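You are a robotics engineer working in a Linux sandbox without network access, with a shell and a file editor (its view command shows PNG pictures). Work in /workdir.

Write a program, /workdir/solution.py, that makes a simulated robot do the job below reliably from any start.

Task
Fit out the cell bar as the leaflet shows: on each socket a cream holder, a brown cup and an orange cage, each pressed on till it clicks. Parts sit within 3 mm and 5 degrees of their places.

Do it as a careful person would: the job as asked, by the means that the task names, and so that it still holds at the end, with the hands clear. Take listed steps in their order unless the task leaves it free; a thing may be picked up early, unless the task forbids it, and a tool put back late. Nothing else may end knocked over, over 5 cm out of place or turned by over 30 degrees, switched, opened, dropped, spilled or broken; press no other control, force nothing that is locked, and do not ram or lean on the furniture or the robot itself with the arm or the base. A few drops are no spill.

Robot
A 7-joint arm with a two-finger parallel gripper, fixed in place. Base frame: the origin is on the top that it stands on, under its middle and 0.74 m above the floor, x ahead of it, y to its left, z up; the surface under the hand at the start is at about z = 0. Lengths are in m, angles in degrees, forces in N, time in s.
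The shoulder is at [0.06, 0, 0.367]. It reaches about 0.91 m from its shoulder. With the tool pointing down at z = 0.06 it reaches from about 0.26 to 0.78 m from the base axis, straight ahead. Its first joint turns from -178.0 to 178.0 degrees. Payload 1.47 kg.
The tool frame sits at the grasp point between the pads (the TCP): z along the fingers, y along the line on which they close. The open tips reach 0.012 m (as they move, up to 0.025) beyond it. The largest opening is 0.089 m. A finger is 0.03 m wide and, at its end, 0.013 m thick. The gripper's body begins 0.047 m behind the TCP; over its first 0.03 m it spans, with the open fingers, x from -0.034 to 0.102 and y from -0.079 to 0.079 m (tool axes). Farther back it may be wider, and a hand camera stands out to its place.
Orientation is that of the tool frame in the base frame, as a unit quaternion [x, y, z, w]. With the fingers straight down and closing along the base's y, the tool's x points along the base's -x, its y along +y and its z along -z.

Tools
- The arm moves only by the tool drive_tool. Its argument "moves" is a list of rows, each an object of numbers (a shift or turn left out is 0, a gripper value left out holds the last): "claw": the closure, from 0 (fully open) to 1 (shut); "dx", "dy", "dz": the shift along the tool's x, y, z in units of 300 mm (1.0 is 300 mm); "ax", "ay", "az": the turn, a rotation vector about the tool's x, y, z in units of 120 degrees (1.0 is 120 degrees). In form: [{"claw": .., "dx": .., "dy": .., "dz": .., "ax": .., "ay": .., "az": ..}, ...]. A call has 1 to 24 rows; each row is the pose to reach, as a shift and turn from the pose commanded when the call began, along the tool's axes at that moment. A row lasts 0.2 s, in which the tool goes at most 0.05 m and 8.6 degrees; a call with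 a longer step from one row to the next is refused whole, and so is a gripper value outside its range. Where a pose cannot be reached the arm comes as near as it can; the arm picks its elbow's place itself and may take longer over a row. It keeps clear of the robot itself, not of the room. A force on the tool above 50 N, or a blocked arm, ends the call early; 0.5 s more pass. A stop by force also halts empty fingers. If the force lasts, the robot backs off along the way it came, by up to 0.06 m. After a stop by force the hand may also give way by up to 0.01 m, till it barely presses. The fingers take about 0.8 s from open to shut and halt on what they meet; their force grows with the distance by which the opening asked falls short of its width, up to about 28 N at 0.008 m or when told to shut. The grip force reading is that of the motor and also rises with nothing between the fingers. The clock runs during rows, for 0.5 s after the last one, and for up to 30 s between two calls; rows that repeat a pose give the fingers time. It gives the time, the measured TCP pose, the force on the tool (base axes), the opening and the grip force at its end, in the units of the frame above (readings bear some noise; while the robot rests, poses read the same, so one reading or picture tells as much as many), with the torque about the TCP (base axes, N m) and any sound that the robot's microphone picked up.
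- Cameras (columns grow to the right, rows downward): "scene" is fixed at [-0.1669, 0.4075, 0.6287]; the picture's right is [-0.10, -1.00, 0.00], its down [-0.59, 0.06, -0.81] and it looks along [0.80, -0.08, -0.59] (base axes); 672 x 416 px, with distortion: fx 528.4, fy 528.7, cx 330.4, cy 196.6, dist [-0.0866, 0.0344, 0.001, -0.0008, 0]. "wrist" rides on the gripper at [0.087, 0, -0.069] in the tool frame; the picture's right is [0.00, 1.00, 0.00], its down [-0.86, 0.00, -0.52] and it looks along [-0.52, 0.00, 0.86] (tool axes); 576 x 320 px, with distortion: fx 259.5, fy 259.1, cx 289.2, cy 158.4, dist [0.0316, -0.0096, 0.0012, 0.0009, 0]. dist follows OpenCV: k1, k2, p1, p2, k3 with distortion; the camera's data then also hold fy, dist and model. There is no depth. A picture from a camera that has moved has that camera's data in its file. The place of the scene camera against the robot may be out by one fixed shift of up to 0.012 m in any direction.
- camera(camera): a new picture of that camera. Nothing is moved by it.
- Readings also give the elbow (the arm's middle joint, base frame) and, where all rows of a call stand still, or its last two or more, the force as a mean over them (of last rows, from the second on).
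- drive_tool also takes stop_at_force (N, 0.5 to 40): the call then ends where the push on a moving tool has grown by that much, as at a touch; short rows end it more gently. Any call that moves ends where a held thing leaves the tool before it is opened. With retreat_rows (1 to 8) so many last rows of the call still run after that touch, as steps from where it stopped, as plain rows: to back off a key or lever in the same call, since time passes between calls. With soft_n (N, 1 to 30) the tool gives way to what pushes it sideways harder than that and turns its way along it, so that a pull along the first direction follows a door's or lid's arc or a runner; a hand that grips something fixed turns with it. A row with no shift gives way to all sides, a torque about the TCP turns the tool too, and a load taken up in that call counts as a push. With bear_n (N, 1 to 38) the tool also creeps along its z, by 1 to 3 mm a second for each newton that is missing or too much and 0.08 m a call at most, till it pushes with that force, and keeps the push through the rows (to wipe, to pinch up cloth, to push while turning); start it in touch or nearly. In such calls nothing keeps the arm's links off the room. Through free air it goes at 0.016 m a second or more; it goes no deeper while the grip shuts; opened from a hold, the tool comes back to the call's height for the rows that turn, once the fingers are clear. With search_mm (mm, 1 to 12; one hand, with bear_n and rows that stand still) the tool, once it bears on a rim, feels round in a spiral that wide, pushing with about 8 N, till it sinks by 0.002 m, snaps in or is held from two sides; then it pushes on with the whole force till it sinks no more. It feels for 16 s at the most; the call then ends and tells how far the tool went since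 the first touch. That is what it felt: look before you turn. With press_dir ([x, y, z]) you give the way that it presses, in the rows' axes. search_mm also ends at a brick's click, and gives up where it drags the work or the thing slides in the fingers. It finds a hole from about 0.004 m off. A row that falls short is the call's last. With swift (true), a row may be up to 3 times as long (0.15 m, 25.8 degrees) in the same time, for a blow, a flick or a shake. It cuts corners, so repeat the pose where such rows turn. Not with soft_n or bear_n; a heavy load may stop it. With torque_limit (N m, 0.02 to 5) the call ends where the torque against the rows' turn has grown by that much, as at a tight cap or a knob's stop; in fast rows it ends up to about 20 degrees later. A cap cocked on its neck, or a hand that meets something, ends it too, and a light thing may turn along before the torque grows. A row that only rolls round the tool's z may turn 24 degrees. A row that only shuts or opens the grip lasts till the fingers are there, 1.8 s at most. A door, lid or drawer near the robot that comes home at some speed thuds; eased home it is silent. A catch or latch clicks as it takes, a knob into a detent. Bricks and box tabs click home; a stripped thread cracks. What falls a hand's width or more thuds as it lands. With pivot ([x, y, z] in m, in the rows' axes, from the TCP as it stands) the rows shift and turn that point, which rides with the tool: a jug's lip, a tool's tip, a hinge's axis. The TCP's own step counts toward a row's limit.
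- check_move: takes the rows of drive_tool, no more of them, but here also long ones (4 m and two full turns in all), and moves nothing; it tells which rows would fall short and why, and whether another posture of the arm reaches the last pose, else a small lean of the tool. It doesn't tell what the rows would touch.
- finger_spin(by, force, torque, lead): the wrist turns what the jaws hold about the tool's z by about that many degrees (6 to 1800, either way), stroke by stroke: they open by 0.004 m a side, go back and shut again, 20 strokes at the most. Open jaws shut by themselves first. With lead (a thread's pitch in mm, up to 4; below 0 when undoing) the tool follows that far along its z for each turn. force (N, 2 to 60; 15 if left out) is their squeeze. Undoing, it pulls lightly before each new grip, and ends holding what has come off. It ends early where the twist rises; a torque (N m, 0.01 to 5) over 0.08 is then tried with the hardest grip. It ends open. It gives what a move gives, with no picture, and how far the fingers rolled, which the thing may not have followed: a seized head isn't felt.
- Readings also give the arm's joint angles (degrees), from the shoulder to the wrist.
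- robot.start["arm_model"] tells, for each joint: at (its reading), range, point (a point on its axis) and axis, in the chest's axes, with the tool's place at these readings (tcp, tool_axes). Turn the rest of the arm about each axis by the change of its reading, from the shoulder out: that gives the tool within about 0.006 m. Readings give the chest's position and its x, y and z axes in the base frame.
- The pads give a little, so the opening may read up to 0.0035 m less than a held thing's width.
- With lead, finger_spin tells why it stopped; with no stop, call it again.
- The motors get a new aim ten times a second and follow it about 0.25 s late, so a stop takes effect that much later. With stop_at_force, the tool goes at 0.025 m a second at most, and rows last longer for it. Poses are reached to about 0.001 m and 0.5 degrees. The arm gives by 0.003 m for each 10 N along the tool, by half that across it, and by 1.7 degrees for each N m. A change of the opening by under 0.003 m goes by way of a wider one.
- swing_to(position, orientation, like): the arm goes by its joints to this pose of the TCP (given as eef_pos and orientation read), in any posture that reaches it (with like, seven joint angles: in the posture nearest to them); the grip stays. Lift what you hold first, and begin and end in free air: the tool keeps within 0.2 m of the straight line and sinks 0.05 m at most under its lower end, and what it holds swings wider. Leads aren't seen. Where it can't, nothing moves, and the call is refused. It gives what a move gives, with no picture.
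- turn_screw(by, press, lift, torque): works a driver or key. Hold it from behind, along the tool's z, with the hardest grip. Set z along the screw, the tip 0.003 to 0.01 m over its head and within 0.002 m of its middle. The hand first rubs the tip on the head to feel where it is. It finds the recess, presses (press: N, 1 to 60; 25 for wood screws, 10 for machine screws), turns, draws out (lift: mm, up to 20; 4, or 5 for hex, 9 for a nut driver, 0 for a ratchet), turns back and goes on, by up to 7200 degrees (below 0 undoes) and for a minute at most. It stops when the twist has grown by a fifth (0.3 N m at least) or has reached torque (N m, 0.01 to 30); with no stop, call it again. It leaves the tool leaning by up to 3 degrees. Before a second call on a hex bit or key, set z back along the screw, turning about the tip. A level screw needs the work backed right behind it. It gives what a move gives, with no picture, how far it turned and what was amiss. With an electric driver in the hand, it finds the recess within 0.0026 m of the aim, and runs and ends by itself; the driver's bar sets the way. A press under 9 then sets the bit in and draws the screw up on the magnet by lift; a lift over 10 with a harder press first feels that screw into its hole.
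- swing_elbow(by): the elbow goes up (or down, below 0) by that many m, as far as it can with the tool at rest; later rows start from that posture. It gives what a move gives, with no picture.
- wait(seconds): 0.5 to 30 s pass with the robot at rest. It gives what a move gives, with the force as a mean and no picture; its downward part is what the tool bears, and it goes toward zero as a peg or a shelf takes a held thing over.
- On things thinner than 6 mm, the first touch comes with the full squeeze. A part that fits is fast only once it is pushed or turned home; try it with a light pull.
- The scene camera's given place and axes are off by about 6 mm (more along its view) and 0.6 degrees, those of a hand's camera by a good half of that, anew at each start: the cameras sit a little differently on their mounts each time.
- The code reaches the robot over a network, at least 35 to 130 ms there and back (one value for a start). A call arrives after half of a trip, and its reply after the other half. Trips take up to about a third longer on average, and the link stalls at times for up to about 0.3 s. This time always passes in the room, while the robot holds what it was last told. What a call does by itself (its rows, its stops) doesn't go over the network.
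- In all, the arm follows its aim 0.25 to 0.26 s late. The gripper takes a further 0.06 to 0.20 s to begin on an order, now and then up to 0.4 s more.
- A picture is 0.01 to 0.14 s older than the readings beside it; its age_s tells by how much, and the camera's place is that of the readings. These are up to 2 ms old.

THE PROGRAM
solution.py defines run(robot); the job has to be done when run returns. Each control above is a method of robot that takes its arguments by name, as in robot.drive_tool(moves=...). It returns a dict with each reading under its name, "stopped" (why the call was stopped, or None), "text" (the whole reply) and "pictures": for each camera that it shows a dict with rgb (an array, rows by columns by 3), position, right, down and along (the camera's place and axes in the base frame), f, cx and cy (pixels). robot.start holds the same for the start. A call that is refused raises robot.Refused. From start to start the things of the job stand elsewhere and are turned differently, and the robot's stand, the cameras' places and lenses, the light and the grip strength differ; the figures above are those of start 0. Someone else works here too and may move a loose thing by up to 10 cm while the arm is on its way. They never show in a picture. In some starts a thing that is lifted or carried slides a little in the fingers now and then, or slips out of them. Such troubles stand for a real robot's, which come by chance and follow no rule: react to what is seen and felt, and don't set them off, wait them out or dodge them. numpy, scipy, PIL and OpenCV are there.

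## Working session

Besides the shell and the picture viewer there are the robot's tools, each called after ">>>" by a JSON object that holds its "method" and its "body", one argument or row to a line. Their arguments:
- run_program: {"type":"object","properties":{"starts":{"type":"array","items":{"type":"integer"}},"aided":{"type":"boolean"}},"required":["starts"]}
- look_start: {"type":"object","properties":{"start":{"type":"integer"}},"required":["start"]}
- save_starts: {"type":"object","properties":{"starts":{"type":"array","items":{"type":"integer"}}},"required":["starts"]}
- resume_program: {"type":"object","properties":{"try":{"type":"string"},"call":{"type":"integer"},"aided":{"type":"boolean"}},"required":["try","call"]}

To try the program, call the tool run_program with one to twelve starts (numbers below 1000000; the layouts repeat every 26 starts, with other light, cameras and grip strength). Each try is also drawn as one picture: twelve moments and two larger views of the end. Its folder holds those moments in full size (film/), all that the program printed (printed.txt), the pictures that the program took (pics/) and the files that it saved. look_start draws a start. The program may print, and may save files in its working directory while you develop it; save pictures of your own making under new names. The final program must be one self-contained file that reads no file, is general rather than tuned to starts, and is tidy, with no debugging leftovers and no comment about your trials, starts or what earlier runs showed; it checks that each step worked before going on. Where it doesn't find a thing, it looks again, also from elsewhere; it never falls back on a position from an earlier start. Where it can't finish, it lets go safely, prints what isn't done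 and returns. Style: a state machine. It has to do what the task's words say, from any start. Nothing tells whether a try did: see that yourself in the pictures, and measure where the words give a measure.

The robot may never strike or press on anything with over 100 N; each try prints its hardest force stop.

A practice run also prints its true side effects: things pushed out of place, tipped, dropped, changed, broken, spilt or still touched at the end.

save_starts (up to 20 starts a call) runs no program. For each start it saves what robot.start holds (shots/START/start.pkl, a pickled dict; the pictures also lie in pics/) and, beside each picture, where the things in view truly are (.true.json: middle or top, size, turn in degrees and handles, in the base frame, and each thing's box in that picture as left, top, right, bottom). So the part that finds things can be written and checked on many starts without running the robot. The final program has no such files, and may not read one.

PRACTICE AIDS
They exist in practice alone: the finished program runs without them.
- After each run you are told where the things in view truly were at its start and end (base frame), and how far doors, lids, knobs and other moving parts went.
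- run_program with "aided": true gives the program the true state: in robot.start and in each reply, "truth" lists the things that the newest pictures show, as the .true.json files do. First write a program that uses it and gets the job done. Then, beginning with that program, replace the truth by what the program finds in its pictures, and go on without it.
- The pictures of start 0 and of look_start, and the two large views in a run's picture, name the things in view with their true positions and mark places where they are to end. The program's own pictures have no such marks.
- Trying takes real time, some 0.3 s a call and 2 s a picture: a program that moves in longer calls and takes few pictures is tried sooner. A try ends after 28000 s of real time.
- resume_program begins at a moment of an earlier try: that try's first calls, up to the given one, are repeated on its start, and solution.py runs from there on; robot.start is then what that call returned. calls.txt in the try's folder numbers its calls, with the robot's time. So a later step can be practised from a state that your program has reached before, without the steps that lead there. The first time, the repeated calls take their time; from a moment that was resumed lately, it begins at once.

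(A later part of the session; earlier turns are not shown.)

```bash
cd /workdir; cat src/10_head.py src/20_view.py src/30_arm.py
```

```text
"""Fits out a queen cell bar: five holders, then five cups, then five cages.

Lengths are in metres and angles in degrees, in the robot's base frame.
"""
from dataclasses import dataclass, field
from enum import Enum, auto
from itertools import chain, product

import cv2
import numpy as np
from scipy.optimize import least_squares
from scipy.spatial.transform import Rotation

UP = np.array([0.0, 0.0, 1.0])


class Trouble(Exception):
    """A step did not work out."""


@dataclass(frozen=True)
class Kind:
    """A sort of part: a body of revolution that stands on its foot."""
    name: str
    radius: float
    height: float
    rings: tuple      # (height, radius) of the circles that span its outline
    meets: float      # height of its foot where it first meets what it goes on
    seat: float       # height of its foot when it is home
    grip: float       # height of the fingertips over its foot
    sway: float       # from this lean it still falls back onto its foot
    warmth: tuple     # red over blue at the place of its top on a socket: without it, and with it
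    marks: tuple      # pairs of a brighter and a darker circle that tell its foot from its top


HOLDER = Kind("holder", 0.0094, 0.016, rings=((0, 0.0094), (0.016, 0.0094)), meets=0.043, seat=0.036, grip=0.004, sway=32,
              warmth=(0.45, 0.34), marks=(((0, 0.0066), (0, 0.005)), ((0.016, 0.0053), (0.016, 0.0037))))
CUP = Kind("cup", 0.006, 0.015, rings=((0, 0.0032), (0.0055, 0.006), (0.015, 0.006)), meets=0.052, seat=0.0465, grip=0.0075,
           sway=20, warmth=(0.38, 0.6), marks=(((0.015, 0.0054), (0.015, 0.0035)),))
CAGE = Kind("cage", 0.0134, 0.068, rings=((0, 0.013), (0.068, 0.0134)), meets=0.0615, seat=0.0305, grip=0.044, sway=6,
            warmth=(0.72, 1.05),
            marks=(((0, 0.0122), (0, 0.008)), ((0.007, 0.0134), (0.013, 0.0134)), ((0.009, 0.0134), (0.015, 0.0134))))
KINDS = (HOLDER, CUP, CAGE)

SOCKETS = 0.05 * np.arange(-2, 3)            # their places along the bar
SOCKET_RINGS = ((0.028, 0.0135), (0.0305, 0.0135), (0.036, 0.010), (0.043, 0.005))
BOARD = (0.17, 0.035, 0.016)                 # half length, half width, top
STRIP = (0.144, 0.014, 0.028)
CLAMPS = (0.166, 0.014, 0.034)
CLAMPED = 0.132                              # this far along the bar the clamps begin
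LEAFLET = (0.21, 0.195, 0.265)               # half width, depth, top
LEAFLET_LEAN = np.radians(30)
PLATE = ((-0.14, -0.131, 0.07), (0.141, 0.215, 0.106))       # the plate that the robot stands on
POSTS = (((0, 0, 0), 0.112, 0.07), ((0.06, 0, 0.27), 0.052, 0.17), ((0.06, 0, 0.1), 0.065, 0.02),
         ((-0.10, 0.17, 0.5), 0.04, 0.4))    # middle, radius and half height of the round things by it
FENCE = (0.52, 0.3)                          # this far along the bar begin other people's things, at most so high
FULL_GAP = 0.089
EMPTY = 0.002                                # fingers that close this far hold nothing


def heading(angle):
    """The level unit vector at this angle from the base's x."""
    a = np.radians(angle)
    return np.stack([np.cos(a), np.sin(a), np.zeros_like(a)], -1)


def bearing(vector):
    return np.degrees(np.arctan2(vector[..., 1], vector[..., 0]))


def wrap(angle):
    return (angle + 180) % 360 - 180


def unit(vectors):
    return vectors / (np.linalg.norm(vectors, axis=-1, keepdims=True) + 1e-12)


def at_height(point, z):
    return np.array([point[0], point[1], z], float)


def apart(a, b):
    """The level distance between two points."""
    return float(np.hypot(a[0] - b[0], a[1] - b[1]))


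@dataclass
class Frame:
    """A place and a turn on the table."""
    origin: np.ndarray
    angle: float

    @property
    def axes(self):
        return np.array([heading(self.angle), heading(self.angle + 90), UP])

    def to_base(self, points):
        return np.asarray(points, float) @ self.axes + self.origin

    def to_local(self, points):
        return (np.asarray(points, float) - self.origin) @ self.axes.T


# ---------------------------------------------------------------- pictures

def ramp(values, zero, one):
    return np.clip((values - zero) / (one - zero), 0, 1)


class View:
    """A picture with its camera. Colours are log ratios against the green table."""

    def __init__(self, picture, mount=None):
        self.rgb = np.asarray(picture["rgb"], np.float32)
        self.focal = np.array([picture["f"], picture.get("fy", picture["f"])], float)
        self.centre = np.array([picture["cx"], picture["cy"]], float)
        self.lens = np.array(picture.get("dist", np.zeros(5)), float)
        self.given_eye = np.array(picture["position"], float)
        u, _, vt = np.linalg.svd([picture["right"], picture["down"], picture["along"]])
        self.given_axes = u @ vt
        self.remount(np.zeros(6) if mount is None else mount)

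        logs = np.log(cv2.GaussianBlur(self.rgb, (0, 0), 0.6) + 4)
        red, blue = logs[..., 0] - logs[..., 1], logs[..., 2] - logs[..., 1]
        green = (red + blue < -0.2) & (red < 0) & (blue < 0) & (self.rgb[..., 1] > 30)
        if green.sum() < 500:
            green[:] = True
        self.red = red - np.median(red[green])
        self.blue = blue - np.median(blue[green])
        self.light = logs[..., 1] - np.median(logs[..., 1][green])
        self.table = (self.red < 0.12) & (self.red + self.blue < 0.16) & (self.blue > -0.2)
        self.covered = np.zeros(self.rgb.shape[:2], np.uint8)
        self.bar = None
        self.plain = self.table
        self.tints = {HOLDER: ramp(self.red, 0.08, 0.16) * ramp(self.red, 0.42, 0.34) * ramp(self.light, -1.3, -0.9),
                      CUP: ramp(self.red, 0.15, 0.4),
                      CAGE: ramp(self.red, 0.25, 0.5) * ramp(self.blue, -0.1, -0.3)}

    def shape(self, points, margin):
        """The pixels that a convex thing fills."""
        mask = np.zeros_like(self.covered)
        points = points.reshape(-1, 3)
        points = points[(points - self.eye) @ self.axes[2] > 0.01]
        if len(points):
            hull = cv2.convexHull(self.project(points).round().astype(np.int32))
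            cv2.polylines(cv2.fillConvexPoly(mask, hull, 1), [hull], True, 1, 2 * margin)
        return mask

    def cover(self, points, margin):
        """Marks the picture as hidden behind a convex thing."""
        self.covered |= self.shape(points, margin)

    def allow_for(self, bar):
        """Takes the bar as a second ground: before it, colours have to be clearer to count."""
        self.bar = bar
        ground = np.any([self.shape(bar.to_base(box_skin((-x, -y, 0), (x, y, top), 0.03)), 2) for x, y, top in (BOARD, CLAMPS)], axis=0)
        ruddy = ramp(self.red - 0.5 * self.blue, 0.6, 0.72)
        cream = ramp(self.red, 0.33, 0.29) * ramp(self.blue, 0.13, 0.08) * ramp(self.blue, -0.3, -0.2)
        for kind, clear in ((HOLDER, cream), (CUP, ruddy), (CAGE, ruddy)):
            self.tints[kind] = self.tints[kind] * np.where(ground, clear, 1).astype(np.float32)
        self.plain = self.table | ground

    def in_the_open(self):
        """The pixels that are neither hidden nor part of some large thing."""
        size = int(0.09 * self.focal[0] / self.eye[2])
        shown = self.covered == 0
        return shown & (cv2.blur((shown & ~self.plain).astype(np.float32), (size, size)) < 0.45)

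    def behind_bar(self, points):
        hidden = np.zeros(points.shape[:-1], bool)
        if self.bar:
            local, eye = self.bar.to_local(points), self.bar.to_local(self.eye)
            for x, y, top in (BOARD, CLAMPS[:2] + STRIP[2:]):
                share = (top - local[..., 2:]) / np.maximum(eye[2] - local[..., 2:], 1e-3)
                hidden |= (share[..., 0] > 0.01) & np.all(np.abs(local + share * (eye - local))[..., :2] < (x, y), axis=-1)
        return hidden

    def remount(self, mount):
        """Corrects the camera's pose by a shift and a turn along its own axes."""
        self.eye = self.given_eye + mount[:3] @ self.given_axes
        self.axes = Rotation.from_rotvec(mount[3:]).as_matrix() @ self.given_axes

    def project(self, points):
        local = (np.asarray(points) - self.eye) @ self.axes.T
        depth = np.maximum(local[..., 2], 1e-4)
        x, y = np.clip(local[..., 0] / depth, -1.7, 1.7), np.clip(local[..., 1] / depth, -1.7, 1.7)
        k1, k2, p1, p2, k3 = self.lens
        r2 = x * x + y * y
        gain = 1 + r2 * (k1 + r2 * (k2 + r2 * k3))
        bent = np.stack([x * gain + 2 * p1 * x * y + p2 * (r2 + 2 * x * x),
                         y * gain + 2 * p2 * x * y + p1 * (r2 + 2 * y * y)], -1)
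        return bent * self.focal + self.centre

    def onto_plane(self, pixels, z):
        """The points at height z that these pixels show."""
        matrix = np.array([[self.focal[0], 0, self.centre[0]], [0, self.focal[1], self.centre[1]], [0, 0, 1]])
        flat = cv2.undistortPoints(np.asarray(pixels, float).reshape(-1, 1, 2), matrix, self.lens)[:, 0]
        rays = np.c_[flat, np.ones(len(flat))] @ self.axes
        return self.eye + rays * ((z - self.eye[2]) / np.minimum(rays[:, 2], -1e-3))[:, None]

    def pick(self, image, pixels, order=cv2.INTER_LINEAR):
        """The image's values at these pixels; nan where they are hidden or outside."""
        grid = pixels.astype(np.float32).reshape(-1, pixels.shape[-2], 2)
        values = cv2.remap(np.asarray(image, np.float32), grid, None, order, borderMode=cv2.BORDER_REPLICATE)
        hidden = cv2.remap(self.covered, grid, None, cv2.INTER_NEAREST, borderValue=1)
        return np.where(hidden, np.nan, values).reshape(pixels.shape[:-1])

    def sample(self, image, points):
        return np.where(self.behind_bar(points), np.nan, self.pick(image, self.project(points)))

    def wood(self):
        return (self.red > 0.27) & (self.blue > -0.42)

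    def paper(self):
        return ((self.red > 0.12) & (self.red < 0.36) & (np.abs(self.blue) < 0.13)) * ramp(self.light, -0.7, 0.1)


def plane_grid(frame, half_x, half_y, step, z):
    x = step * np.arange(-round(half_x / step), round(half_x / step) + 1)
    y = step * np.arange(-round(half_y / step), round(half_y / step) + 1)
    return frame.to_base(np.stack(np.broadcast_arrays(x[None, :], y[:, None], z), -1))


def best_fit(grid, patches, angles):
    """Lays a pattern on maps of a grid; gives the best (score, Frame).

    Each patch is (map, weight, rectangles), a rectangle being (x0, x1, y0, y1).
    """
    step = np.linalg.norm(grid[0, 1] - grid[0, 0])
    grid_angle = bearing(grid[0, 1] - grid[0, 0])
    reach = max(np.hypot(max(-r[0], r[1]), max(-r[2], r[3])) for _, _, rs in patches for r in rs)
    span = plane_grid(Frame(np.zeros(3), 0.0), reach, reach, step, 0.0)
    best = (-np.inf, None)
    for angle in angles:
        x, y, _ = np.moveaxis(Frame(np.zeros(3), angle - grid_angle).to_local(span), -1, 0)
        score = 0
        for values, weight, rectangles in patches:
            kernel = np.any([(x >= a) & (x <= b) & (y >= c) & (y <= d) for a, b, c, d in rectangles], axis=0)
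            score = score + weight * cv2.filter2D(np.nan_to_num(values).astype(np.float32), -1,
                                                  kernel / kernel.sum(), borderType=cv2.BORDER_CONSTANT)
        peak = np.unravel_index(np.argmax(score), score.shape)
        if score[peak] > best[0]:
            best = (float(score[peak]), Frame(at_height(grid[peak], 0), float(angle)))
    return best


def spot_bar(view):
    """The bar's rough place: a long brown board with table all round it."""
    grid = plane_grid(Frame(np.array([0.2, 0.0, 0.0]), 0.0), 0.7, 0.85, 0.005, BOARD[2])
    wood, table = view.sample(view.wood(), grid), view.sample(view.table, grid)
    length, width, _ = BOARD
    body = [(-length, length, -width, width)]
    around = [(-length, length, width + 0.02, width + 0.04), (-length, length, -width - 0.04, -width - 0.02)]
    ends = [(length + 0.005, length + 0.035, -width, width), (-length - 0.035, -length - 0.005, -width, width)]
    score, frame = best_fit(grid, [(wood, 0.55, body), (table, 0.3, around), (table, 0.15, ends)],
                            np.arange(0, 180, 3))
    return frame if score > 0.72 else None


def spot_leaflet(views, around, reach, angles):
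    """The leaflet's foot: a straight edge with table before it and paper behind (+y)."""
    grid = plane_grid(around, reach, reach, 0.005, 0.0)
    table = np.max([np.nan_to_num(v.sample(v.table, grid)) for v in views], axis=0)
    paper = np.max([np.nan_to_num(v.sample(v.paper(), grid)) for v in views], axis=0) * (1 - table)
    half = LEAFLET[0]
    sides = [(half, half + 0.04, 0, 0.025), (-half - 0.04, -half, 0, 0.025)]
    patches = [(paper, 0.55, [(-half, half, 0, 0.04)]), (table, 0.35, [(-half, half, -0.03, 0)]), (table, 0.1, sides)]
    _, frame = best_fit(grid, patches, angles)
    score, frame = best_fit(grid, patches, frame.angle + np.arange(-3, 4))
    return frame if score > 0.5 else None


def find_sockets(view, rough):
    """The bar's place to a few millimetres: five dark discs on a pale strip."""
    grid = plane_grid(rough, 0.23, 0.09, 0.002, STRIP[2])
    light = np.clip(view.sample(view.light, grid), -0.6, 0.4)
    table = view.sample(view.table, grid)
    discs = [(x - 0.01, x + 0.01, -0.01, 0.01) for x in SOCKETS]
    between = [(x + 0.017, x + 0.033, -0.012, 0.012) for x in np.r_[SOCKETS[0] - 0.05, SOCKETS]]
    flanks = [(-0.14, 0.14, 0.018, 0.028), (-0.14, 0.14, -0.028, -0.018)]
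    board = [(-BOARD[0], BOARD[0], -0.025, 0.025)]
    patches = [(light, 1, between), (light, -0.6, discs), (light, -0.4, flanks), (table, -1, board)]
    score, frame = best_fit(grid, patches, rough.angle + np.arange(-9, 9.1, 0.75))
    return frame if score > 0.3 else None


# ---------------------------------------------------------------- the arm's shape and reach

def tool_axes(yaw, tilt):
    """Fingers down, the camera towards `yaw`, leaning by `tilt` (above 0 the camera is on top)."""
    yaw, tilt = np.broadcast_arrays(np.asarray(yaw, float), np.radians(tilt))
    out, sin, cos = heading(yaw), np.sin(tilt)[..., None], np.cos(tilt)[..., None]
    return np.stack([out * cos + UP * sin, heading(yaw - 90), out * sin - UP * cos], -1)


def tip_reach(gap):
    """How far the fingertips stand beyond the TCP at this opening."""
    return np.sqrt(0.055 ** 2 - (gap / 2 - 0.009) ** 2) - 0.0305


def box_skin(low, high, step):
    ticks = [np.linspace(a, b, max(2, int(np.ceil((b - a) / step)) + 1)) for a, b in zip(low, high)]
    points = np.stack(np.meshgrid(*ticks, indexing="ij"), -1).reshape(-1, 3)
    return points[np.any(np.isclose(points, low) | np.isclose(points, high), axis=1)]


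def finger_points(gap):
    """Points on the two fingers, in the tool's frame."""
    points = []
    for back in (0, 0.008, 0.018, 0.028, 0.038, 0.048, 0.06):
        thick, wide = min(0.013 + 0.52 * max(back - 0.018, 0), 0.035), 0.0155 if back < 0.04 else 0.02
        points += [(x, side * (gap / 2 + y), tip_reach(gap) - back) for side in (-1, 1)
                   for x in np.linspace(-wide, wide, 5) for y in np.linspace(0, thick, 3)]
    return np.array(points)


PALM = np.vstack([box_skin((-0.036, -0.055, -0.22), (0.036, 0.055, -0.047), 0.022),    # housing
                  box_skin((-0.012, -0.085, -0.10), (0.012, 0.085, -0.047), 0.018),    # knuckles
                  box_skin((-0.062, -0.02, -0.14), (-0.036, 0.02, -0.09), 0.02),       # box at the back
                  box_skin((0.068, -0.017, -0.105), (0.108, 0.017, -0.058), 0.014)])   # camera


class Linkage:
    """The arm's joints, worked on many postures at once."""

    def __init__(self, start):
        model, chest = start["arm_model"], np.array(start["chest position"])
        self.given = np.radians(model["at"])
        self.limits = np.radians(np.array(model["range"]) + [3, -3])
        self.points = np.array(model["point"]) + chest
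        self.axes = np.array(model["axis"]) / np.linalg.norm(model["axis"], axis=1, keepdims=True)
        self.tcp = np.array(model["tcp"]) + chest
        self.tool = np.array(model["tool_axes"]).T
        self.shoulder = self.points[1]

    def forward(self, joints):
        """TCP, tool axes, joint points and joint axes for postures in radians."""
        turn, shift = np.tile(np.eye(3), (len(joints), 1, 1)), np.zeros((len(joints), 3))
        points, axes = [], []
        for point, axis, angle in zip(self.points, self.axes, (joints - self.given).T):
            points.append(turn @ point + shift)
            axes.append(turn @ axis)
            turn = turn @ Rotation.from_rotvec(angle[:, None] * axis).as_matrix()
            shift = points[-1] - turn @ point
        return turn @ self.tcp + shift, turn @ self.tool, np.stack(points, 1), np.stack(axes, 1)

    def solve(self, positions, axes, seeds=None):
        """Elbow-up postures for tool poses, and which poses are in reach."""
        if seeds is None:
            around = bearing(positions - 0.25 * axes[:, :, 2] - self.shoulder)
            seeds = np.tile([0.0, 25, 0, 115, 0, 40, 0], (len(positions), 1))
            seeds[:, 0], seeds[:, 6] = around, wrap(around - bearing(axes[:, :, 1]) - 90)
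            seeds = np.radians(seeds)
        joints = np.clip(seeds, *self.limits.T)
        straight = np.array([0, 0, 4e-5, 0, 2e-6, 0, 0])
        for _ in range(30):
            tcp, tool, points, hinges = self.forward(joints)
            miss = np.c_[positions - tcp, 0.2 * Rotation.from_matrix(axes @ tool.transpose(0, 2, 1)).as_rotvec()]
            slopes = np.concatenate([np.cross(hinges, tcp[:, None] - points), 0.2 * hinges], axis=2)
            normal = slopes @ slopes.transpose(0, 2, 1) + np.diag(straight + 1e-4)
            step = np.linalg.solve(normal, slopes @ miss[..., None] - (straight * joints)[..., None])[..., 0]
            step /= np.maximum(1, np.abs(step).max(axis=1, keepdims=True) / 0.35)
            joints = np.clip(joints + step, *self.limits.T)
            if np.abs(step).max() < 1e-3:
                break
        span = np.linalg.norm(points[:, 5] - self.shoulder, axis=1)
        return joints, (np.linalg.norm(miss, axis=1) < 0.001) & (span < 0.642) & (span > 0.145)

    def forearm(self, joints):
        """Centres of the balls that cover the wrist and the forearm."""
        _, _, points, _ = self.forward(joints)
        share = np.linspace(0, 1, 6)[None, :, None]
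        return np.concatenate([points[:, 6:7], points[:, 5:6] * (1 - share) + points[:, 3:4] * share], axis=1)
```

```bash
cd /workdir; cat src/40_world.py src/45_edges.py src/46_find.py
```

```text
# ---------------------------------------------------------------- what stands on the table

@dataclass(eq=False)
class Part:
    """A loose part: the middle of its axis, and the way from its foot to its top."""
    kind: Kind
    centre: np.ndarray
    axis: np.ndarray = field(default_factory=UP.copy)
    doubtful: bool = True         # it has to be studied before it is taken
    studied: bool = False         # it has been looked at closely from all sides

    @property
    def upright(self):
        return self.axis[2] > 0.9

    @property
    def lying(self):
        return abs(self.axis[2]) < 0.5

    def outline(self, count=16, rings=None):
        """Points round its rings, one row a ring."""
        across = unit(np.cross(self.axis, [0.6, 0.8, 0] if abs(self.axis[2]) > 0.7 else UP))
        ring = heading(np.arange(count) * 360 / count)[:, :2] @ [across, np.cross(self.axis, across)]
        return np.array([self.centre + (h - self.kind.height / 2) * self.axis + r * ring for h, r in rings or self.kind.rings])

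    def flipped(self):
        return Part(self.kind, self.centre, -self.axis)

    def settled(self):
        """How it comes to rest when it is let go at the table."""
        if abs(self.axis[2]) > 0.8:
            return Part(self.kind, at_height(self.centre, self.kind.height / 2), UP * np.sign(self.axis[2]))
        return Part(self.kind, at_height(self.centre, self.kind.radius), unit(at_height(self.axis, 0)))


def rod_distance(points, centre, axis, radius, half_length):
    offset = points - centre
    along = offset @ axis
    across = np.sqrt(np.maximum(np.einsum("...i,...i", offset, offset) - along ** 2, 0))
    return np.maximum(across - radius, np.abs(along) - half_length)


def box_distance(points, low, high):
    outside = np.maximum(np.asarray(low) - points, points - np.asarray(high))
    return np.maximum(np.maximum(outside[..., 0], outside[..., 1]), outside[..., 2])


class World:
    """The bar, the leaflet and the parts as last seen."""

    def __init__(self):
        self.bar = None
        self.leaflet = None
        self.leaflet_doubt = 0.03
        self.parts = []
        self.table = np.zeros((0, 3))         # places that are known to be on the table
        self.margins = np.zeros(0)            # how far each of them is from an edge
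        self.handled = set()                  # the kinds of which a part has been lost or put down
        self.fitted = [0] * len(SOCKETS)      # how many parts each socket carries

    def socket(self, index):
        return self.bar.to_base([SOCKETS[index], 0, 0])

    def along_bar(self):
        """The bearing of the bar's end that points away from the robot."""
        return self.bar.angle + 180 * (abs(wrap(self.bar.angle - bearing(self.bar.origin))) > 90)

    def fixed_distance(self, points):
        """From the robot's stand, its posts, the leaflet and the rest of the room."""
        gaps = [box_distance(points, *PLATE)] + [rod_distance(points, middle, UP, *size) for middle, *size in POSTS]
        if self.bar:
            gaps.append(np.maximum(FENCE[0] - np.abs(self.bar.to_local(points)[..., 0]), points[..., 2] - FENCE[1]))
        if self.leaflet:
            x, y, z = np.moveaxis(self.leaflet.to_local(points), -1, 0)
            face = z * np.sin(LEAFLET_LEAN) - y * np.cos(LEAFLET_LEAN)
            doubt = self.leaflet_doubt - 0.011 * ramp(z, 0.04, 0.02)       # fingertips may brush its foot
            gaps.append(np.max([face, np.abs(x) - LEAFLET[0] - 0.035, y - LEAFLET[1], z - LEAFLET[2]], axis=0) - doubt)
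        return np.min(gaps, axis=0)

    def bar_distance(self, points):
        """From the board, the strip and its clamps."""
        local = self.bar.to_local(points)
        boxes = [box_distance(local, (-x, -y, -1), (x, y, top)) for x, y, top in (BOARD, STRIP)]
        return np.min(boxes + [box_distance(np.abs(local), (CLAMPED, -1, -1), CLAMPS)], axis=0)

    def stack(self, index):
        """The radius and the top of what stands on a socket."""
        kind = KINDS[self.fitted[index] - 1]
        if not self.fitted[index]:
            return 0.011, SOCKET_RINGS[-1][0]
        return max(kind.radius, 0.011), kind.seat + kind.height

    def floor(self, points):
        """The height of what lies under these points."""
        local = np.abs(self.bar.to_local(points))
        board, strip, clamps = (top * np.all(local[..., :2] < (x, y), axis=-1) for x, y, top in (BOARD, STRIP, CLAMPS))
        return np.max([board, strip, clamps * (local[..., 0] > CLAMPED)], axis=0)

    def distance(self, points, skip=None):
        """From everything but the table; `skip` is a part or a socket's index to leave out."""
        gaps = self.fixed_distance(points)
        low = points[..., 2] < 0.14
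        points, near = points[low], gaps[low]
        rods = [(p.centre, p.axis, p.kind.radius, p.kind.height / 2) for p in self.parts if p is not skip]
        if self.bar:
            near = np.minimum(near, self.bar_distance(points))
            rods += [(self.socket(k), UP, *self.stack(k)) for k in range(len(SOCKETS)) if k != skip]
        for centre, axis, radius, half_length in rods if len(points) else ():
            if np.all(centre[:2] > points[:, :2].min(0) - 0.06) and np.all(centre[:2] < points[:, :2].max(0) + 0.06):
                near = np.minimum(near, rod_distance(points, centre, axis, radius, half_length))
        gaps[low] = near
        return gaps


# ---------------------------------------------------------------- exact places from edges

@dataclass
class Edges:
    """Points on a thing, and the edge found for each in a picture."""
    view: View
    points: np.ndarray
    pixels: np.ndarray
    normals: np.ndarray

    def misses(self, points):
        return np.sum((self.view.project(points) - self.pixels) * self.normals, axis=1)


def rim(view, points, count=48):
    """Evenly spread points on the outline of a convex thing, with their outward normals in the picture."""
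    points = points.reshape(-1, 3)
    pixels = view.project(points)
    order = cv2.convexHull(pixels.astype(np.float32), returnPoints=False)[:, 0]
    order = np.r_[order, order[0]]
    way = np.r_[0, np.cumsum(np.linalg.norm(np.diff(pixels[order], axis=0), axis=1))]
    marks = np.linspace(0, way[-1], count, endpoint=False)
    spread = np.stack([np.interp(marks, way, column) for column in points[order].T], -1)
    pixels = view.project(spread)
    tangents = np.roll(pixels, -1, 0) - np.roll(pixels, 1, 0)
    normals = tangents[:, ::-1] * [1, -1] / (np.linalg.norm(tangents, axis=1, keepdims=True) + 1e-9)
    return spread, normals * np.sign(np.sum(normals * (pixels - pixels.mean(0))))


def trace(view, image, points, normals, reach, least_fall):
    """Looks along each normal, `reach` pixels either way, for where the image falls most steeply."""
    offsets = np.arange(-reach - 0.5, reach + 0.51, 0.25)
    start = view.project(points)
    fall = -np.gradient(view.pick(image, start[:, None] + offsets[:, None] * normals[:, None], cv2.INTER_CUBIC), axis=1) * 4
    fall = cv2.GaussianBlur(fall, (5, 1), 1.2)
    seen = ~np.isnan(fall).any(axis=1) & ~view.behind_bar(points)
    peak = np.argmax(np.nan_to_num(fall), axis=1)
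    rows, peak_in = np.arange(len(peak)), np.clip(peak, 1, len(offsets) - 2)
    before, top, after = (fall[rows, peak_in + k] for k in (-1, 0, 1))
    good = seen & (peak == peak_in) & (top > least_fall)
    exact = offsets[peak_in] + 0.125 * (before - after) / np.minimum(before - 2 * top + after, -1e-9)
    return Edges(view, points[good], (start + exact[:, None] * normals)[good], normals[good])


def circle(centre, radius, count=48):
    return centre + radius * heading(np.arange(count) * 360 / count)


def socket_edges(view, bar, index, reach):
    """A bare socket's outline, where the pale strip lies behind it."""
    foot = bar.to_base([SOCKETS[index], 0, 0])
    points, normals = rim(view, np.array([circle(foot + z * UP, r) for z, r in SOCKET_RINGS]))
    behind = bar.to_local(view.onto_plane(view.project(points), STRIP[2]))
    keep = (np.abs(behind[:, 1]) < 0.0115) & (points[:, 2] < 0.032)
    return trace(view, -np.exp(view.light), points[keep], normals[keep], reach, 0.08) if keep.any() else None


def part_edges(view, part, reach):
    """The edges that show a part best: a standing holder's bright top, else its coloured outline."""
    if part.kind is HOLDER and abs(part.axis[2]) > 0.9:
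        top = circle(part.centre + UP * HOLDER.height / 2, HOLDER.radius)
        return trace(view, np.exp(view.light), *rim(view, top), reach, 0.06)
    return trace(view, np.minimum(view.red, 0.3 if part.kind is HOLDER else 0.9), *rim(view, part.outline(32)), reach, 0.025)


def lenient(misses, scale):
    """Shrinks the misses that are much larger than `scale`, so that false edges count for little."""
    return np.sign(misses) * scale * np.sqrt(np.log1p((misses / scale) ** 2))


def calibrate(views, bar, mount):
    """Finds the wrist camera's true mounting together with the bar's exact place, from the bare sockets."""
    for reach in (4, 2.5, 1.5):
        sockets = [e for v in views for k in range(len(SOCKETS)) if (e := socket_edges(v, bar, k, reach))]
        if sum(len(e.points) for e in sockets) < 60:
            raise Trouble("the sockets' edges do not show")

        def misses(x, bar=bar, sockets=sockets, scale=0.15 * reach):
            for view in views:
                view.remount(x[:6])
            moved = Frame(bar.origin + at_height(x[6:8], 0), bar.angle + np.degrees(x[8]))
            out = [e.misses(moved.to_base(bar.to_local(e.points))) - x[9] for e in sockets]
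            return np.r_[lenient(np.concatenate(out), scale), x[:6] / 0.01, x[9]]

        x = least_squares(misses, np.r_[mount, np.zeros(4)], x_scale=[1e-3] * 3 + [3e-3] * 3 + [1e-3, 1e-3, 1e-2, 1], max_nfev=25).x
        miss = np.median(np.abs(misses(x)))
        mount, bar = x[:6], Frame(bar.origin + at_height(x[6:8], 0), bar.angle + np.degrees(x[8]))
    if miss > 0.3 or np.linalg.norm(mount[:3]) > 0.025 or np.linalg.norm(mount[3:]) > np.radians(2.5):
        raise Trouble("the pictures of the sockets do not agree")
    return mount, bar


# ---------------------------------------------------------------- finding the loose parts

def contour(view, kind, centres, axes):
    """For parts placed so: points on their outlines as this view sees them, and the outward ways."""
    ray = unit(centres - view.eye)
    side = unit(np.cross(ray, axes) + 1e-9)
    lengthwise = np.cross(side, ray)
    turns = np.radians([0, 30, 60, 88, -30, -60, -88])
    outward = np.cos(turns)[:, None] * lengthwise[:, None] + np.sin(turns)[:, None] * side[:, None]
    radial = unit(outward - np.sum(outward * axes[:, None], -1, keepdims=True) * axes[:, None])
    half = axes[:, None] * kind.height / 2
    top, foot = half + kind.radius * radial, -half - kind.rings[0][1] * radial
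    flank = np.array([-0.2, 0.4])[:, None] * half + kind.radius * side[:, None]
    points = np.concatenate([top, foot, flank, flank - 2 * kind.radius * side[:, None]], axis=1)
    ways = np.concatenate([outward, -outward] + [s * side[:, None] for s in (1, 1, -1, -1)], axis=1)
    return centres[:, None] + points, ways


def mean_shown(values):
    """The mean of each row, or nan where much of the row is hidden."""
    shown = np.mean(~np.isnan(values), axis=-1)
    return np.where(shown > 0.65, np.nan_to_num(values).mean(axis=-1) / np.maximum(shown, 0.65), np.nan)


def likeness(views, kind, centres, axes):
    """How well the outlines of parts placed so match the pictures: 1 at best, nan where none shows them."""
    scores = []
    for view in views:
        points, ways = contour(view, kind, centres, axes)
        margin = (0.0012 + 1.2 * np.linalg.norm(centres - view.eye, axis=1) / view.focal[0])[:, None, None]
        core = 0.7 * centres[:, None] + 0.3 * points[:, ::2]
        inner = view.sample(view.tints[kind], np.concatenate([points - margin * ways, core], axis=1))
        outer = view.pick((1 - view.tints[kind]) * (1 + view.plain) / 2, view.project(points + margin * ways))
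        scores.append(mean_shown(inner) + mean_shown(outer) - 1)
    count = np.sum(~np.isnan(scores), axis=0)
    return np.where(count > 0, np.nansum(scores, axis=0) / (count + 0.05), np.nan)


def match(views, part):
    return likeness(views, part.kind, part.centre[None], part.axis[None])[0]


def markedness(views, part):
    """How clearly the pictures show a part's marks where it has them."""
    falls = [0.0]
    for mark in part.kind.marks:
        rings = part.outline(24, mark)
        end = {0: -1, part.kind.height: 1}.get(mark[0][0])
        normals = end * part.axis if end else unit(rings[0] - rings[0].mean(axis=0))
        for view in views:
            bright, dark = view.sample(view.light, rings)
            falls += list((bright - dark)[np.sum(unit(view.eye - rings[0]) * normals, axis=1) > 0.45])
    return np.nanmean(np.clip(falls, -0.7, 0.7))


def fitness(views, world, part):
    """How likely it is that a part stands or lies just so; one that has not been handled is hardly on its head."""
    odds = 0.03 if part.upright else 0 if part.lying or part.kind in world.handled else -0.15
    return np.nan_to_num(match(views, part)) + 0.3 * markedness(views, part) + odds


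def tinted_spots(views, kind, z):
    """Places at height z that have the kind's colour in most pictures that show them."""
    spots = [np.zeros((0, 3))]
    for view in views:
        core = cv2.erode((view.tints[kind] > 0.5).astype(np.uint8), np.ones((3, 3), np.uint8))
        rows, columns = np.nonzero(core & view.in_the_open())
        if len(rows):
            spots.append(view.onto_plane(np.c_[columns, rows], z))
    step = 0.003 if kind is CAGE else 0.0015
    spots = np.unique(np.round(np.vstack(spots)[:, :2] / step), axis=0) * step
    spots = np.c_[spots, np.full(len(spots), z)][np.hypot(*spots.T) < 1.0]
    spots = spots[::len(spots) // 30000 + 1]
    votes = [np.nan_to_num(view.sample(view.tints[kind], spots[None])[0] - 0.5) for view in views if len(spots)]
    return spots[np.sum(votes, axis=0) > 0] if votes else spots


def placings(views, world, kind):
    """Centres and axes worth trying for parts of a kind: standing or lying, on the table or on the bar."""
    centres, axes = [], []
    lying = heading(np.arange(0, 180, 10 if kind is CAGE else 30))
    for floor in (0, BOARD[2], STRIP[2]):
        for height, ways in ((kind.height / 2, [UP]), (kind.radius, lying)):
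            spots = tinted_spots(views, kind, floor + height)
            spots = spots[(world.floor(spots) == floor) & (world.fixed_distance(spots) > 0)]
            spots = spots[::len(spots) // 1500 + 1]
            centres += [spots] * len(ways)
            axes += [np.tile(way, (len(spots), 1)) for way in ways]
    return centres, axes


def spot_parts(views, world, kind):
    """The parts of a kind that the pictures show. Each is then marked as hiding what lies behind it."""
    centres, axes = placings(views, world, kind)
    scores = np.concatenate([np.nan_to_num(likeness(views, kind, c, a)) if len(c) else [] for c, a in zip(centres, axes)])
    centres, axes = np.vstack(centres), np.vstack(axes)
    scores -= 0.03 * (world.floor(centres) > 0)
    parts = []
    while len(scores) and scores.max() > 0.55:
        best = np.argmax(scores)
        near = rod_distance(centres, centres[best], axes[best], kind.radius, kind.height / 2) < 0.8 * kind.radius
        rivals = [np.argmax(scores * group) for group in (near & (axes[:, 2] > 0), near & (axes[:, 2] == 0))]
        guesses = [Part(kind, centres[k], axes[k]) for k in rivals if near[k] and scores[k] > 0.3]
        guesses = [g for g in guesses + [g.flipped() for g in guesses] if sharpen(views, g) < 1 and match(views, g) > 0.5]
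        scores[near] = 0
        if guesses:
            parts.append(max(guesses, key=lambda guess: fitness(views, world, guess)))
            cover_parts(views, parts[-1:], 1)
    return parts


def sharpen(views, part):
    """Moves a part onto its edges; gives their median miss in pixels."""
    miss = np.inf
    for reach in (4, 2):
        edges = [e for view in views if len((e := part_edges(view, part, reach)).points) > 20]
        if not edges:
            return np.inf

        def misses(x, edges=edges):
            turn = Rotation.from_rotvec(x[2] * part.lying * UP)
            out = [e.misses(turn.apply(e.points - part.centre) + part.centre + at_height(x, 0) / 1000) - x[3] for e in edges]
            return np.concatenate(out + [x * [0.1, 0.1, 1, 1]])

        fit = least_squares(misses, np.zeros(4), loss="cauchy", f_scale=0.2 * reach, x_scale=[1, 1, 0.1, 1], max_nfev=15)
        part.centre = part.centre + at_height(fit.x, 0) / 1000
        part.axis = Rotation.from_rotvec(fit.x[2] * UP).apply(part.axis)
        miss = float(np.median(np.abs(fit.fun)))
    return miss


def vanished(views, part):
    """Whether a picture shows bare table where the part should be."""
    core = 0.5 * (part.outline(6).reshape(1, -1, 3) + part.centre)
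    return any(np.mean(view.sample(view.table, core) > 0.5) > 0.6 for view in views)


def confirm(views, part):
    """Sets a known part's place more exactly; False if the pictures speak against it."""
    if np.isnan(match(views, part)):
        return True
    closer = Part(part.kind, part.centre, part.axis)
    if not (sharpen(views, closer) < 1 and match(views, closer) > 0.55):
        return False
    part.centre = closer.centre
    return True


def cover_parts(views, parts, margin=2):
    for view in views:
        for part in parts:
            view.cover(part.outline(), margin)


def update_parts(views, world, target=None):
    """Strikes out the parts that have gone, checks the target part and adds new ones."""
    for view in views:
        view.cover(box_skin(*PLATE, 0.02), 2)
        for index in range(len(SOCKETS)):
            radius, top = world.stack(index)
            view.cover(np.array([circle(world.socket(index) + z * UP, radius, 12) for z in (STRIP[2], top)]), 1)
    world.parts = [part for part in world.parts if not vanished(views, part)]
    cover_parts(views, [part for part in world.parts if not part.doubtful and part is not target])
    if target in world.parts:
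        target.doubtful = not (target.studied or confirm(views, target))
        cover_parts(views, [target])
    for kind in (CAGE, HOLDER, CUP):
        cover_parts(views, [part for part in world.parts if part.doubtful and part.kind is kind])
        if min(world.fitted) <= KINDS.index(kind):
            world.parts += spot_parts(views, world, kind)


def shows_on_socket(views, world, index, kind):
    """Whether a socket carries a part of the kind; None unless the pictures agree on it."""
    top = world.socket(index) + UP * (kind.seat + kind.height)
    disc = np.vstack([circle(top, share * kind.radius, 12) for share in (0.3, 0.6, 0.85)])[None]
    signs = [ramp(mean_shown(view.sample(view.red - view.blue, disc))[0], *kind.warmth) for view in views]
    verdicts = {bool(sign > 0.5) for sign in signs if not np.isnan(sign)}
    return verdicts.pop() if len(verdicts) == 1 else None


def find_table(views, world):
    """Places well inside the open table, with how far each is from its edges and from large things."""
    grid = plane_grid(world.bar, 0.5, 0.5, 0.01, 0.0)
    table = np.max([np.nan_to_num(view.sample(view.table, grid)) for view in views], axis=0) > 0.5
    table |= (world.distance(grid) < 0.015) & (world.fixed_distance(grid) > 0.015)
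    table = cv2.medianBlur(table.astype(np.uint8), 3)
    margins = 0.01 * cv2.distanceTransform(np.pad(table, 1), cv2.DIST_L2, 5)[1:-1, 1:-1]
    return grid[margins > 0.045], margins[margins > 0.045]
```

```bash
cd /workdir; cat src/50_hand.py src/60_plan.py
```

```text
# ---------------------------------------------------------------- moving the hand

@dataclass
class Pose:
    position: np.ndarray
    axes: np.ndarray
    joints: np.ndarray = None

    def carries(self, load):
        """A load at this pose, in the base frame."""
        return Part(load.kind, self.position + self.axes @ load.centre, self.axes @ load.axis)


class Hand:
    """Drives the robot and keeps track of the measured and the commanded pose."""

    def __init__(self, robot, world):
        self.robot, self.world = robot, world
        self.linkage = Linkage(robot.start)
        self.read(robot.start)
        self.aim = self.pose
        self.mount = np.zeros(6)
        self.load = None                      # the held part, in the tool's frame
        self.hold_gap = 0.0
        wrist = robot.start["pictures"]["wrist"]
        self.eye = (np.array(wrist["position"]) - self.pose.position) @ self.pose.axes
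        self.gaze = np.array(wrist["along"]) @ self.pose.axes

    def read(self, reply):
        self.pose = Pose(np.array(reply["eef_pos"], float), Rotation.from_quat(reply["orientation"]).as_matrix(),
                         np.radians(reply["joint angles"]))
        self.gap = reply["finger_gap"]
        self.reply = reply
        return reply

    def picture(self):
        """A wrist picture, with the fingers' places in it."""
        picture = self.robot.camera(camera="wrist")["pictures"]["wrist"]
        return dict(picture, fingers=self.fingers())

    def fingers(self):
        points = finger_points(self.gap)
        return [self.pose.position + points[side] @ self.pose.axes.T for side in (points[:, 1] > 0, points[:, 1] <= 0)]

    def view(self, picture, bar=None):
        view = View(picture, self.mount)
        for finger in picture["fingers"]:
            view.cover(finger, 2 if self.mount.any() else 12)
        if bar:
            view.allow_for(bar)
        return view

    def drive(self, rows, **options):
        try:
            return self.read(self.robot.drive_tool(moves=rows, **options))
        except self.robot.Refused as refusal:
            raise Trouble(f"a move was refused: {refusal}") from None

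    def wait(self, seconds):
        self.read(self.robot.wait(seconds=seconds))

    def set_gap(self, gap):
        if abs(gap - self.gap) > 0.002:
            self.drive([{"claw": float(np.clip(1 - gap / FULL_GAP, 0, 1))}])

    def hold(self, load):
        self.load, self.hold_gap = load, self.gap

    def check_hold(self):
        if abs(self.gap - self.hold_gap) > 0.002:
            raise Trouble(f"the {self.load.kind.name} has slipped: the fingers are {1000 * self.gap:.1f} mm apart")

    def line(self, position, step=0.04, **options):
        """A straight move that keeps the hand's turn; False if it was stopped on the way."""
        shift = (position - self.aim.position) @ self.aim.axes
        count = int(np.clip(np.ceil(np.linalg.norm(shift) / step), 1, 23))
        rows = [dict(zip(("dx", "dy", "dz"), (shift * min(k / count, 1) / 0.3).tolist())) for k in range(1, count + 2)]
        stopped = self.drive(rows, **options)["stopped"]
        self.aim = Pose(self.pose.position if stopped else np.array(position), self.aim.axes)
        return not stopped

    def rise(self, z):
        if self.pose.position[2] < z - 0.01:
            self.line(at_height(self.aim.position, z))

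    def reach(self, position, way):
        """Comes gently along `way` to just this position, taking up the joints' play; False if it touched something."""
        if not self.line(position - 0.004 * way + self.aim.position - self.pose.position, stop_at_force=6):
            return False
        for _ in range(2):
            miss = position - self.pose.position
            if np.linalg.norm(miss) > 0.0006 and not self.line(self.aim.position + miss):
                return False
        return True

    def bear(self, **options):
        """Presses straight down; True if something clicked."""
        reply = self.drive([{}] * 24, bear_n=10, press_dir=(-UP @ self.pose.axes).tolist(), **options)
        self.aim = Pose(self.pose.position, self.aim.axes)
        return "snap" in str(reply.get("heard"))

    def straighten(self):
        """Stands the upper arm upright, where the first and the third joint can trade their turns freely."""
        first, third, last = self.pose.joints[[0, 2, 6]]
        if abs(np.degrees(third)) < 20:
            return
        around = np.radians(bearing(self.pose.position - self.linkage.shoulder))
        joints = np.array([first, 0, around - first, np.radians(112), 0, np.radians(68), last])
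        position, axes, _, _ = self.linkage.forward(joints[None])
        self.travel(Pose(position[0], axes[0], joints))

    def swing(self, pose):
        """Goes by the joints to a pose; False if the robot finds no way."""
        try:
            self.read(self.robot.swing_to(position=pose.position.tolist(),
                                          orientation=Rotation.from_matrix(pose.axes).as_quat().tolist(),
                                          like=np.degrees(pose.joints).tolist()))
        except self.robot.Refused:
            return False
        self.aim = self.pose if self.reply["stopped"] else pose
        if self.reply["stopped"]:
            raise Trouble(f"a swing was stopped: {self.reply['stopped']}")
        return True

    def room(self, positions, axes, gap, load=None, skip=None, joints=None):
        """The least distance of the hand, its load and the forearm from things, for each pose."""
        fingers = finger_points(gap)
        body = np.vstack([PALM, fingers] + ([] if load is None else list(load.outline(8))))
        points = positions[:, None] + body @ axes.transpose(0, 2, 1)
        room = np.minimum(self.world.distance(points, skip).min(axis=1), points[:, :len(PALM), 2].min(axis=1))
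        if joints is not None:
            balls = self.linkage.forearm(joints)
            room = np.minimum(room, np.minimum(self.world.distance(balls), balls[..., 2]).min(axis=1) - 0.05)
        return room

    def is_clear(self, start, end):
        """Whether a swing between two postures keeps off things; one that starts or ends near them may stay so."""
        share = np.linspace(0, 1, 4 + int(np.degrees(np.abs(end - start) * [1, 1, 1, 1, 0.5, 0.5, 0.3]).max() / 2))
        joints = start + share[:, None] * (end - start)
        positions, axes, _, _ = self.linkage.forward(joints)
        room = self.room(positions, axes, self.gap, self.load, joints=joints)
        sag = positions[[0, -1], 2].min() - positions[:, 2].min()
        return sag < 0.025 and room.min() >= min(0.012, room[0] - 0.003, room[-1] - 0.003)

    def detours(self, goal):
        """Higher poses with a clear swing to them and a clear one on to the goal."""
        start = self.pose.joints
        seeds = start + np.array([0.5, 0, 1, 0.25, 0.75])[:, None] * (goal.joints - start)
        places, axes, _, _ = self.linkage.forward(seeds)
        for z in (0.16, 0.21, 0.27, 0.34):
            for spots in (places, 0.45 * unit(places * [1, 1, 0])):
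                positions = spots * [1, 1, 0] + z * UP
                joints, reached = self.linkage.solve(positions, axes, seeds)
                for k in np.flatnonzero(reached & (self.room(positions, axes, self.gap, self.load, joints=joints) > 0.015)):
                    moves = np.linalg.norm(positions[k] - self.pose.position) > 0.01
                    if moves and self.is_clear(start, joints[k]) and self.is_clear(joints[k], goal.joints):
                        yield Pose(positions[k], axes[k], joints[k])

    def travel(self, goal):
        """Swings to a pose, by a detour if the direct way is not clear; False if there is no way."""
        for _ in range(4):
            if self.is_clear(self.pose.joints, goal.joints) and self.swing(goal):
                return True
            if not any(map(self.swing, self.detours(goal))):
                break
        return False

    def go(self, goal):
        if not self.travel(goal):
            raise Trouble("there is no clear way for the arm")

    def vantage(self, target, distance, yaw, tilt):
        """A free pose from which the camera looks at `target`, turned and tilted about as asked; or None."""
        turns, tilts = (a.ravel() for a in np.meshgrid(np.arange(-40, 41, 10), np.arange(-10, 41, 10)))
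        axes = tool_axes(yaw + turns, tilts)
        positions = target - axes @ (self.eye + distance * self.gaze)
        joints, reached = self.linkage.solve(positions, axes)
        free = reached & (np.abs(np.degrees(joints[:, 4])) < 100) & (self.room(positions, axes, FULL_GAP, joints=joints) > 0.025)
        cost = np.abs(turns) + 1.5 * np.abs(tilts - tilt) + 0.3 * np.degrees(np.abs(joints[:, 2]) + 0.3 * np.abs(joints[:, 4]))
        best = np.argmin(np.where(free, cost, np.inf))
        return Pose(positions[best], axes[best], joints[best]) if free[best] else None


# ---------------------------------------------------------------- planning errands

YAWS = np.arange(0, 360, 10.0)
PLAY = 0.0065             # between an open finger and the part
LEAST_ROOM = 0.0025
SAFE_MARGIN = 0.14        # this far from the table's edge a part may be lifted
SKIM = 0.006              # till then it is carried this high
HALF_FINGER = 0.0155
STEEPEST = 66             # the most that the hand can lean at the table
OVERHANG = -0.011         # held at this crossing, a part reaches the table before the leaning fingers do
# The hand's tilt, where the part crosses the fingertips' edge, and a cost for gripping so.
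STYLES = ((0, 0, 0), (0, 0.005, 0.8), (0, -0.005, 0.8), (10, -0.004, 2), (-10, 0.004, 2), (0, 0.009, 2.5), (0, -0.009, 2.5),
          (10, -0.009, 3), (-10, 0.009, 3), (0, 0.013, 4), (0, -0.013, 4), (20, -0.009, 4), (-20, 0.009, 4),
          (30, -0.009, 6), (-30, 0.009, 6), (40, -0.009, 8), (-40, 0.009, 8), (50, -0.009, 10))


@dataclass
class Errand:
    """How a part is taken, and where it goes."""
    part: Part
    load: Part            # the part as it will lie in the hand
    pose: Pose
    hover: Pose
    cost: float
    tilt: float           # the hand's tilt as it lets go
    index: int = None     # the part's socket; None if it is put down on the table


def width(load):
    """A load's span from finger to finger."""
    return load.kind.height * abs(load.axis[1]) + 2 * load.kind.radius * np.hypot(load.axis[0], load.axis[2])


def open_gap(load):
    return width(load) + 2 * PLAY


def held_as(kind, axis, tilt, crossing, clear):
    """How a part lies in a hand at yaw 0 whose fingertips end `clear` over the floor; None if they would miss it."""
    axes = tool_axes(0, tilt)
    up, load = UP @ axes, Part(kind, np.zeros(3), axis @ axes)
    middle, highest = (kind.radius, kind.radius - 0.002) if abs(axis[2]) < 0.5 else (kind.height / 2, kind.height - 0.005)
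    edge = clear + HALF_FINGER * abs(up[0]) + crossing * up[0]
    load.centre = np.array([crossing, 0, tip_reach(width(load))]) + up * (middle - edge)
    return load if edge <= highest else None


def to_lowest(load, axes):
    """From the TCP to the point under the load's middle that is level with its lowest point."""
    return at_height(axes @ load.centre, np.min(load.outline() @ axes[2]))


def strain(joints):
    """A cost for postures near the joints' ends or with the elbow turned out."""
    angles = np.abs(np.degrees(joints))
    return angles[:, 2] / 30 + angles[:, 4] / 150 + np.maximum(angles[:, [3, 6]] - [168, 130], 0) @ [1 / 5, 1 / 30]


def scarce(room):
    """A cost that grows as the room left for the hand runs out."""
    return np.maximum(0.010 - room, 0) ** 2 * 1e5


def cheapest(errands):
    return min(filter(None, errands), key=lambda errand: errand.cost, default=None)


class Planner:
    def __init__(self, hand, world):
        self.hand, self.world = hand, world

    def carry_height(self):
        """A height for a carried part's lowest point that clears all parts."""
        return max([self.world.stack(k)[1] for k in range(len(SOCKETS))] + [CAGE.height]) + 0.016

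    def lane(self, ends, starts, axes, gap, skip):
        """Straight runs of the open hand: the postures at their starts and ends, and their cost."""
        linkage = self.hand.linkage
        room = self.hand.room(ends, axes, gap, None, skip)
        start_joints, end_joints = np.zeros((2, len(ends), 7))
        live = room > LEAST_ROOM
        if live.any():
            end_joints[live], reached = linkage.solve(ends[live], axes[live])
            start_joints[live], also = linkage.solve(starts[live], axes[live], end_joints[live])
            room[live] *= reached & also & (np.abs(start_joints - end_joints)[live].max(axis=1) < 0.7)
        for share in (0, 0.12, 0.25, 0.45, 0.7, 1):
            live = room > LEAST_ROOM
            if live.any():
                joints = (end_joints + share * (start_joints - end_joints))[live]
                places = (ends + share * (starts - ends))[live]
                room[live] = np.minimum(room[live], self.hand.room(places, axes[live], gap, None, skip, joints))
        turn = np.degrees(np.abs(start_joints[:, 6] - self.hand.pose.joints[6]))
        cost = scarce(room) + np.maximum(strain(start_joints), strain(end_joints)) + turn / 200
        return start_joints, end_joints, np.where(room > LEAST_ROOM, cost, np.inf)

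    def lowest(self, part):
        """How near the fingertips may come to what a part lies on."""
        return LEAST_ROOM + 0.0005 if self.world.floor(part.centre) else 0.0015

    def sight(self, part, eyes):
        """How far the lines of sight to a part's top pass from other things."""
        top = at_height(part.centre, part.outline()[..., 2].max())
        shares = np.linspace(0.06, 1, 24)[:, None]
        return self.world.distance(top + shares * (eyes[:, None] - top), part).min(axis=1)

    def take(self, part, load, axes, extra, tilt, index=None):
        """The errand with the best free one of these turns of the hand, or None."""
        ends = part.centre - axes @ load.centre
        starts = ends - axes[:, :, 2] * np.minimum(self.carry_height() / -axes[:, 2:, 2], 0.12)
        start_joints, end_joints, cost = self.lane(ends, starts, axes, open_gap(load), part)
        cost += extra + 4 * (self.sight(part, starts + axes @ self.hand.eye) < 0.006)
        k = np.argmin(cost)
        pose, hover = Pose(ends[k], axes[k], end_joints[k]), Pose(starts[k], axes[k], start_joints[k])
        return Errand(part, load, pose, hover, cost[k], tilt, index) if np.isfinite(cost[k]) else None

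    def inward(self, errand):
        """A free way, low over the table, that takes the part away from its edge before it is lifted; or None."""
        hand, world = self.hand, self.world
        shifts = world.table - at_height(errand.part.centre, 0)
        lengths = np.linalg.norm(shifts, axis=1)
        gains = np.minimum(world.margins, SAFE_MARGIN) - np.max(world.margins - lengths) - 0.3 * lengths
        shifts = shifts[[k for k in np.argsort(-gains) if gains[k] > 0.01][:150]]
        if errand.part.lying or not len(shifts):
            return None
        low, axes = errand.pose.position + SKIM * UP, np.tile(errand.pose.axes, (len(shifts), 1, 1))
        costs = self.lane(low + shifts, errand.hover.position + shifts, axes, hand.gap, None)[2]
        for shift in shifts[costs < max(errand.cost, 2)]:
            places = low + np.linspace(0, 1, 25)[:, None] * shift
            room = hand.room(places, axes[[0] * len(places)], hand.gap, hand.load)
            if room.min() > min(0.008, room[0] - 0.0005):
                return shift
        return None

    def landings(self, load, tilt, place, index=None):
        """The free poses from which the load can go straight down onto a place, with their costs; the best first."""
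        axes = tool_axes(YAWS, tilt)
        ends = place - np.array([to_lowest(load, turn) for turn in axes])
        starts = ends + UP * max(self.carry_height() - place[2], 0.03)
        joints, _, cost = self.lane(ends, starts, axes, open_gap(load), index)
        return [(Pose(starts[k], axes[k], joints[k]), cost[k]) for k in np.argsort(cost) if np.isfinite(cost[k])]

    def over_socket(self, load, tilt, place, index):
        landings = self.landings(load, tilt, place, index)
        if not landings:
            raise Trouble("the way to the socket is not free")
        return landings[0][0]

    def fitting(self, parts, index):
        """The best errand that takes one of these upright parts to the socket."""
        best = None
        for tilt, crossing, extra in STYLES if parts else ():
            if best and best.cost < extra + 1:
                break
            kind = parts[0].kind
            load = held_as(kind, UP, tilt, crossing, kind.grip)
            landings = load and self.landings(load, tilt, self.world.socket(index) + UP * kind.seat, index)
            if landings:
                best = cheapest([best] + [self.take(part, load, tool_axes(YAWS, tilt), extra + landings[0][1], tilt, index)
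                                          for part in parts])
        return best

    def tipping(self, part):
        """The errand that turns a part by a quarter: from its head onto its side, or from there onto its foot."""
        kind = part.kind
        if part.lying:
            tilt = min(STEEPEST + kind.sway - 90, 0)
            load, yaws = held_as(kind, heading(0), tilt, OVERHANG, self.lowest(part)), bearing(part.axis[None])
        else:
            tilt, yaws = 0, YAWS
            load = held_as(kind, -UP, tilt, OVERHANG, kind.height - 0.011)
        return self.take(part, load, tool_axes(yaws, tilt), 0, STEEPEST)

    def shifting(self, part):
        """The best errand that just moves a part to a clear place."""
        lengthwise, clear = bearing(part.axis[None]), self.lowest(part)
        # Each way: the part's axis at yaw 0, the hand's yaws, how far from its middle it is taken, and a cost.
        ways = [(heading(turn), lengthwise - turn, 0, 0) for turn in (0, 90, 180, 270)]
        if not part.lying:
            ways, clear = [(part.axis, YAWS, 0, 0)], CAGE.grip if part.kind is CAGE else 0.0035
        elif part.kind is CAGE:
            ways += [(heading(turn), lengthwise - turn + [0, -12, 12], aside, 3) for turn in (0, 180) for aside in (-0.024, 0.024)]
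        else:
            ways += [(heading(45), YAWS, 0, 3)]
        best = None
        for (tilt, crossing, extra), (axis, yaws, aside, cost) in product(STYLES, ways):
            load = held_as(part.kind, axis, tilt, crossing, clear)
            if load and not (best and best.cost < extra + cost):
                load.centre += aside * load.axis
                best = cheapest([best, self.take(part, load, tool_axes(yaws, tilt), extra + cost, tilt)])
        return best

    def unblocking(self, part):
        """The errand that moves a neighbour, if it is the neighbours that keep the hand from a part."""
        everything = self.world.parts
        near = [q for q in everything if q is not part and not q.doubtful and apart(q.centre, part.centre) < 0.13]
        near.sort(key=lambda q: apart(q.centre, part.centre))
        for count, neighbour in enumerate(near[:4], 1):
            self.world.parts = [q for q in everything if q not in near[:count]]
            freed = self.shifting(part)
            self.world.parts = everything
            if freed and (errand := self.shifting(neighbour)):
                return errand
        return None

    def freeing(self, parts):
        """An errand that brings one of these parts nearer to being fitted."""
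        tips = (self.tipping(part) for part in parts if not part.upright)
        return next(filter(None, chain(tips, map(self.shifting, parts), map(self.unblocking, parts))), None)

    def clearing(self, load, tilt, near):
        """A roomy place to put the load down where it can be taken again, and the pose over it."""
        spots = self.world.table
        room = self.world.distance(spots + 0.008 * UP)
        reach = np.hypot(*(spots - self.hand.linkage.shoulder)[:, :2].T)
        cost = np.linalg.norm(spots - at_height(near, 0), axis=1) + 3 * np.maximum(np.abs(reach - 0.45) - 0.1, 0)
        cost += 6 * np.maximum(0.07 - room, 0)
        for k in [k for k in np.argsort(cost) if room[k] > 0.03][:600:15]:
            for pose, effort in self.landings(load, tilt, spots[k])[:18:2]:
                part = pose.carries(load).settled()
                if effort < 7 and (part.upright or self.tipping(part)):
                    return spots[k], pose
        raise Trouble(f"there is no place to put the {load.kind.name} down")
```

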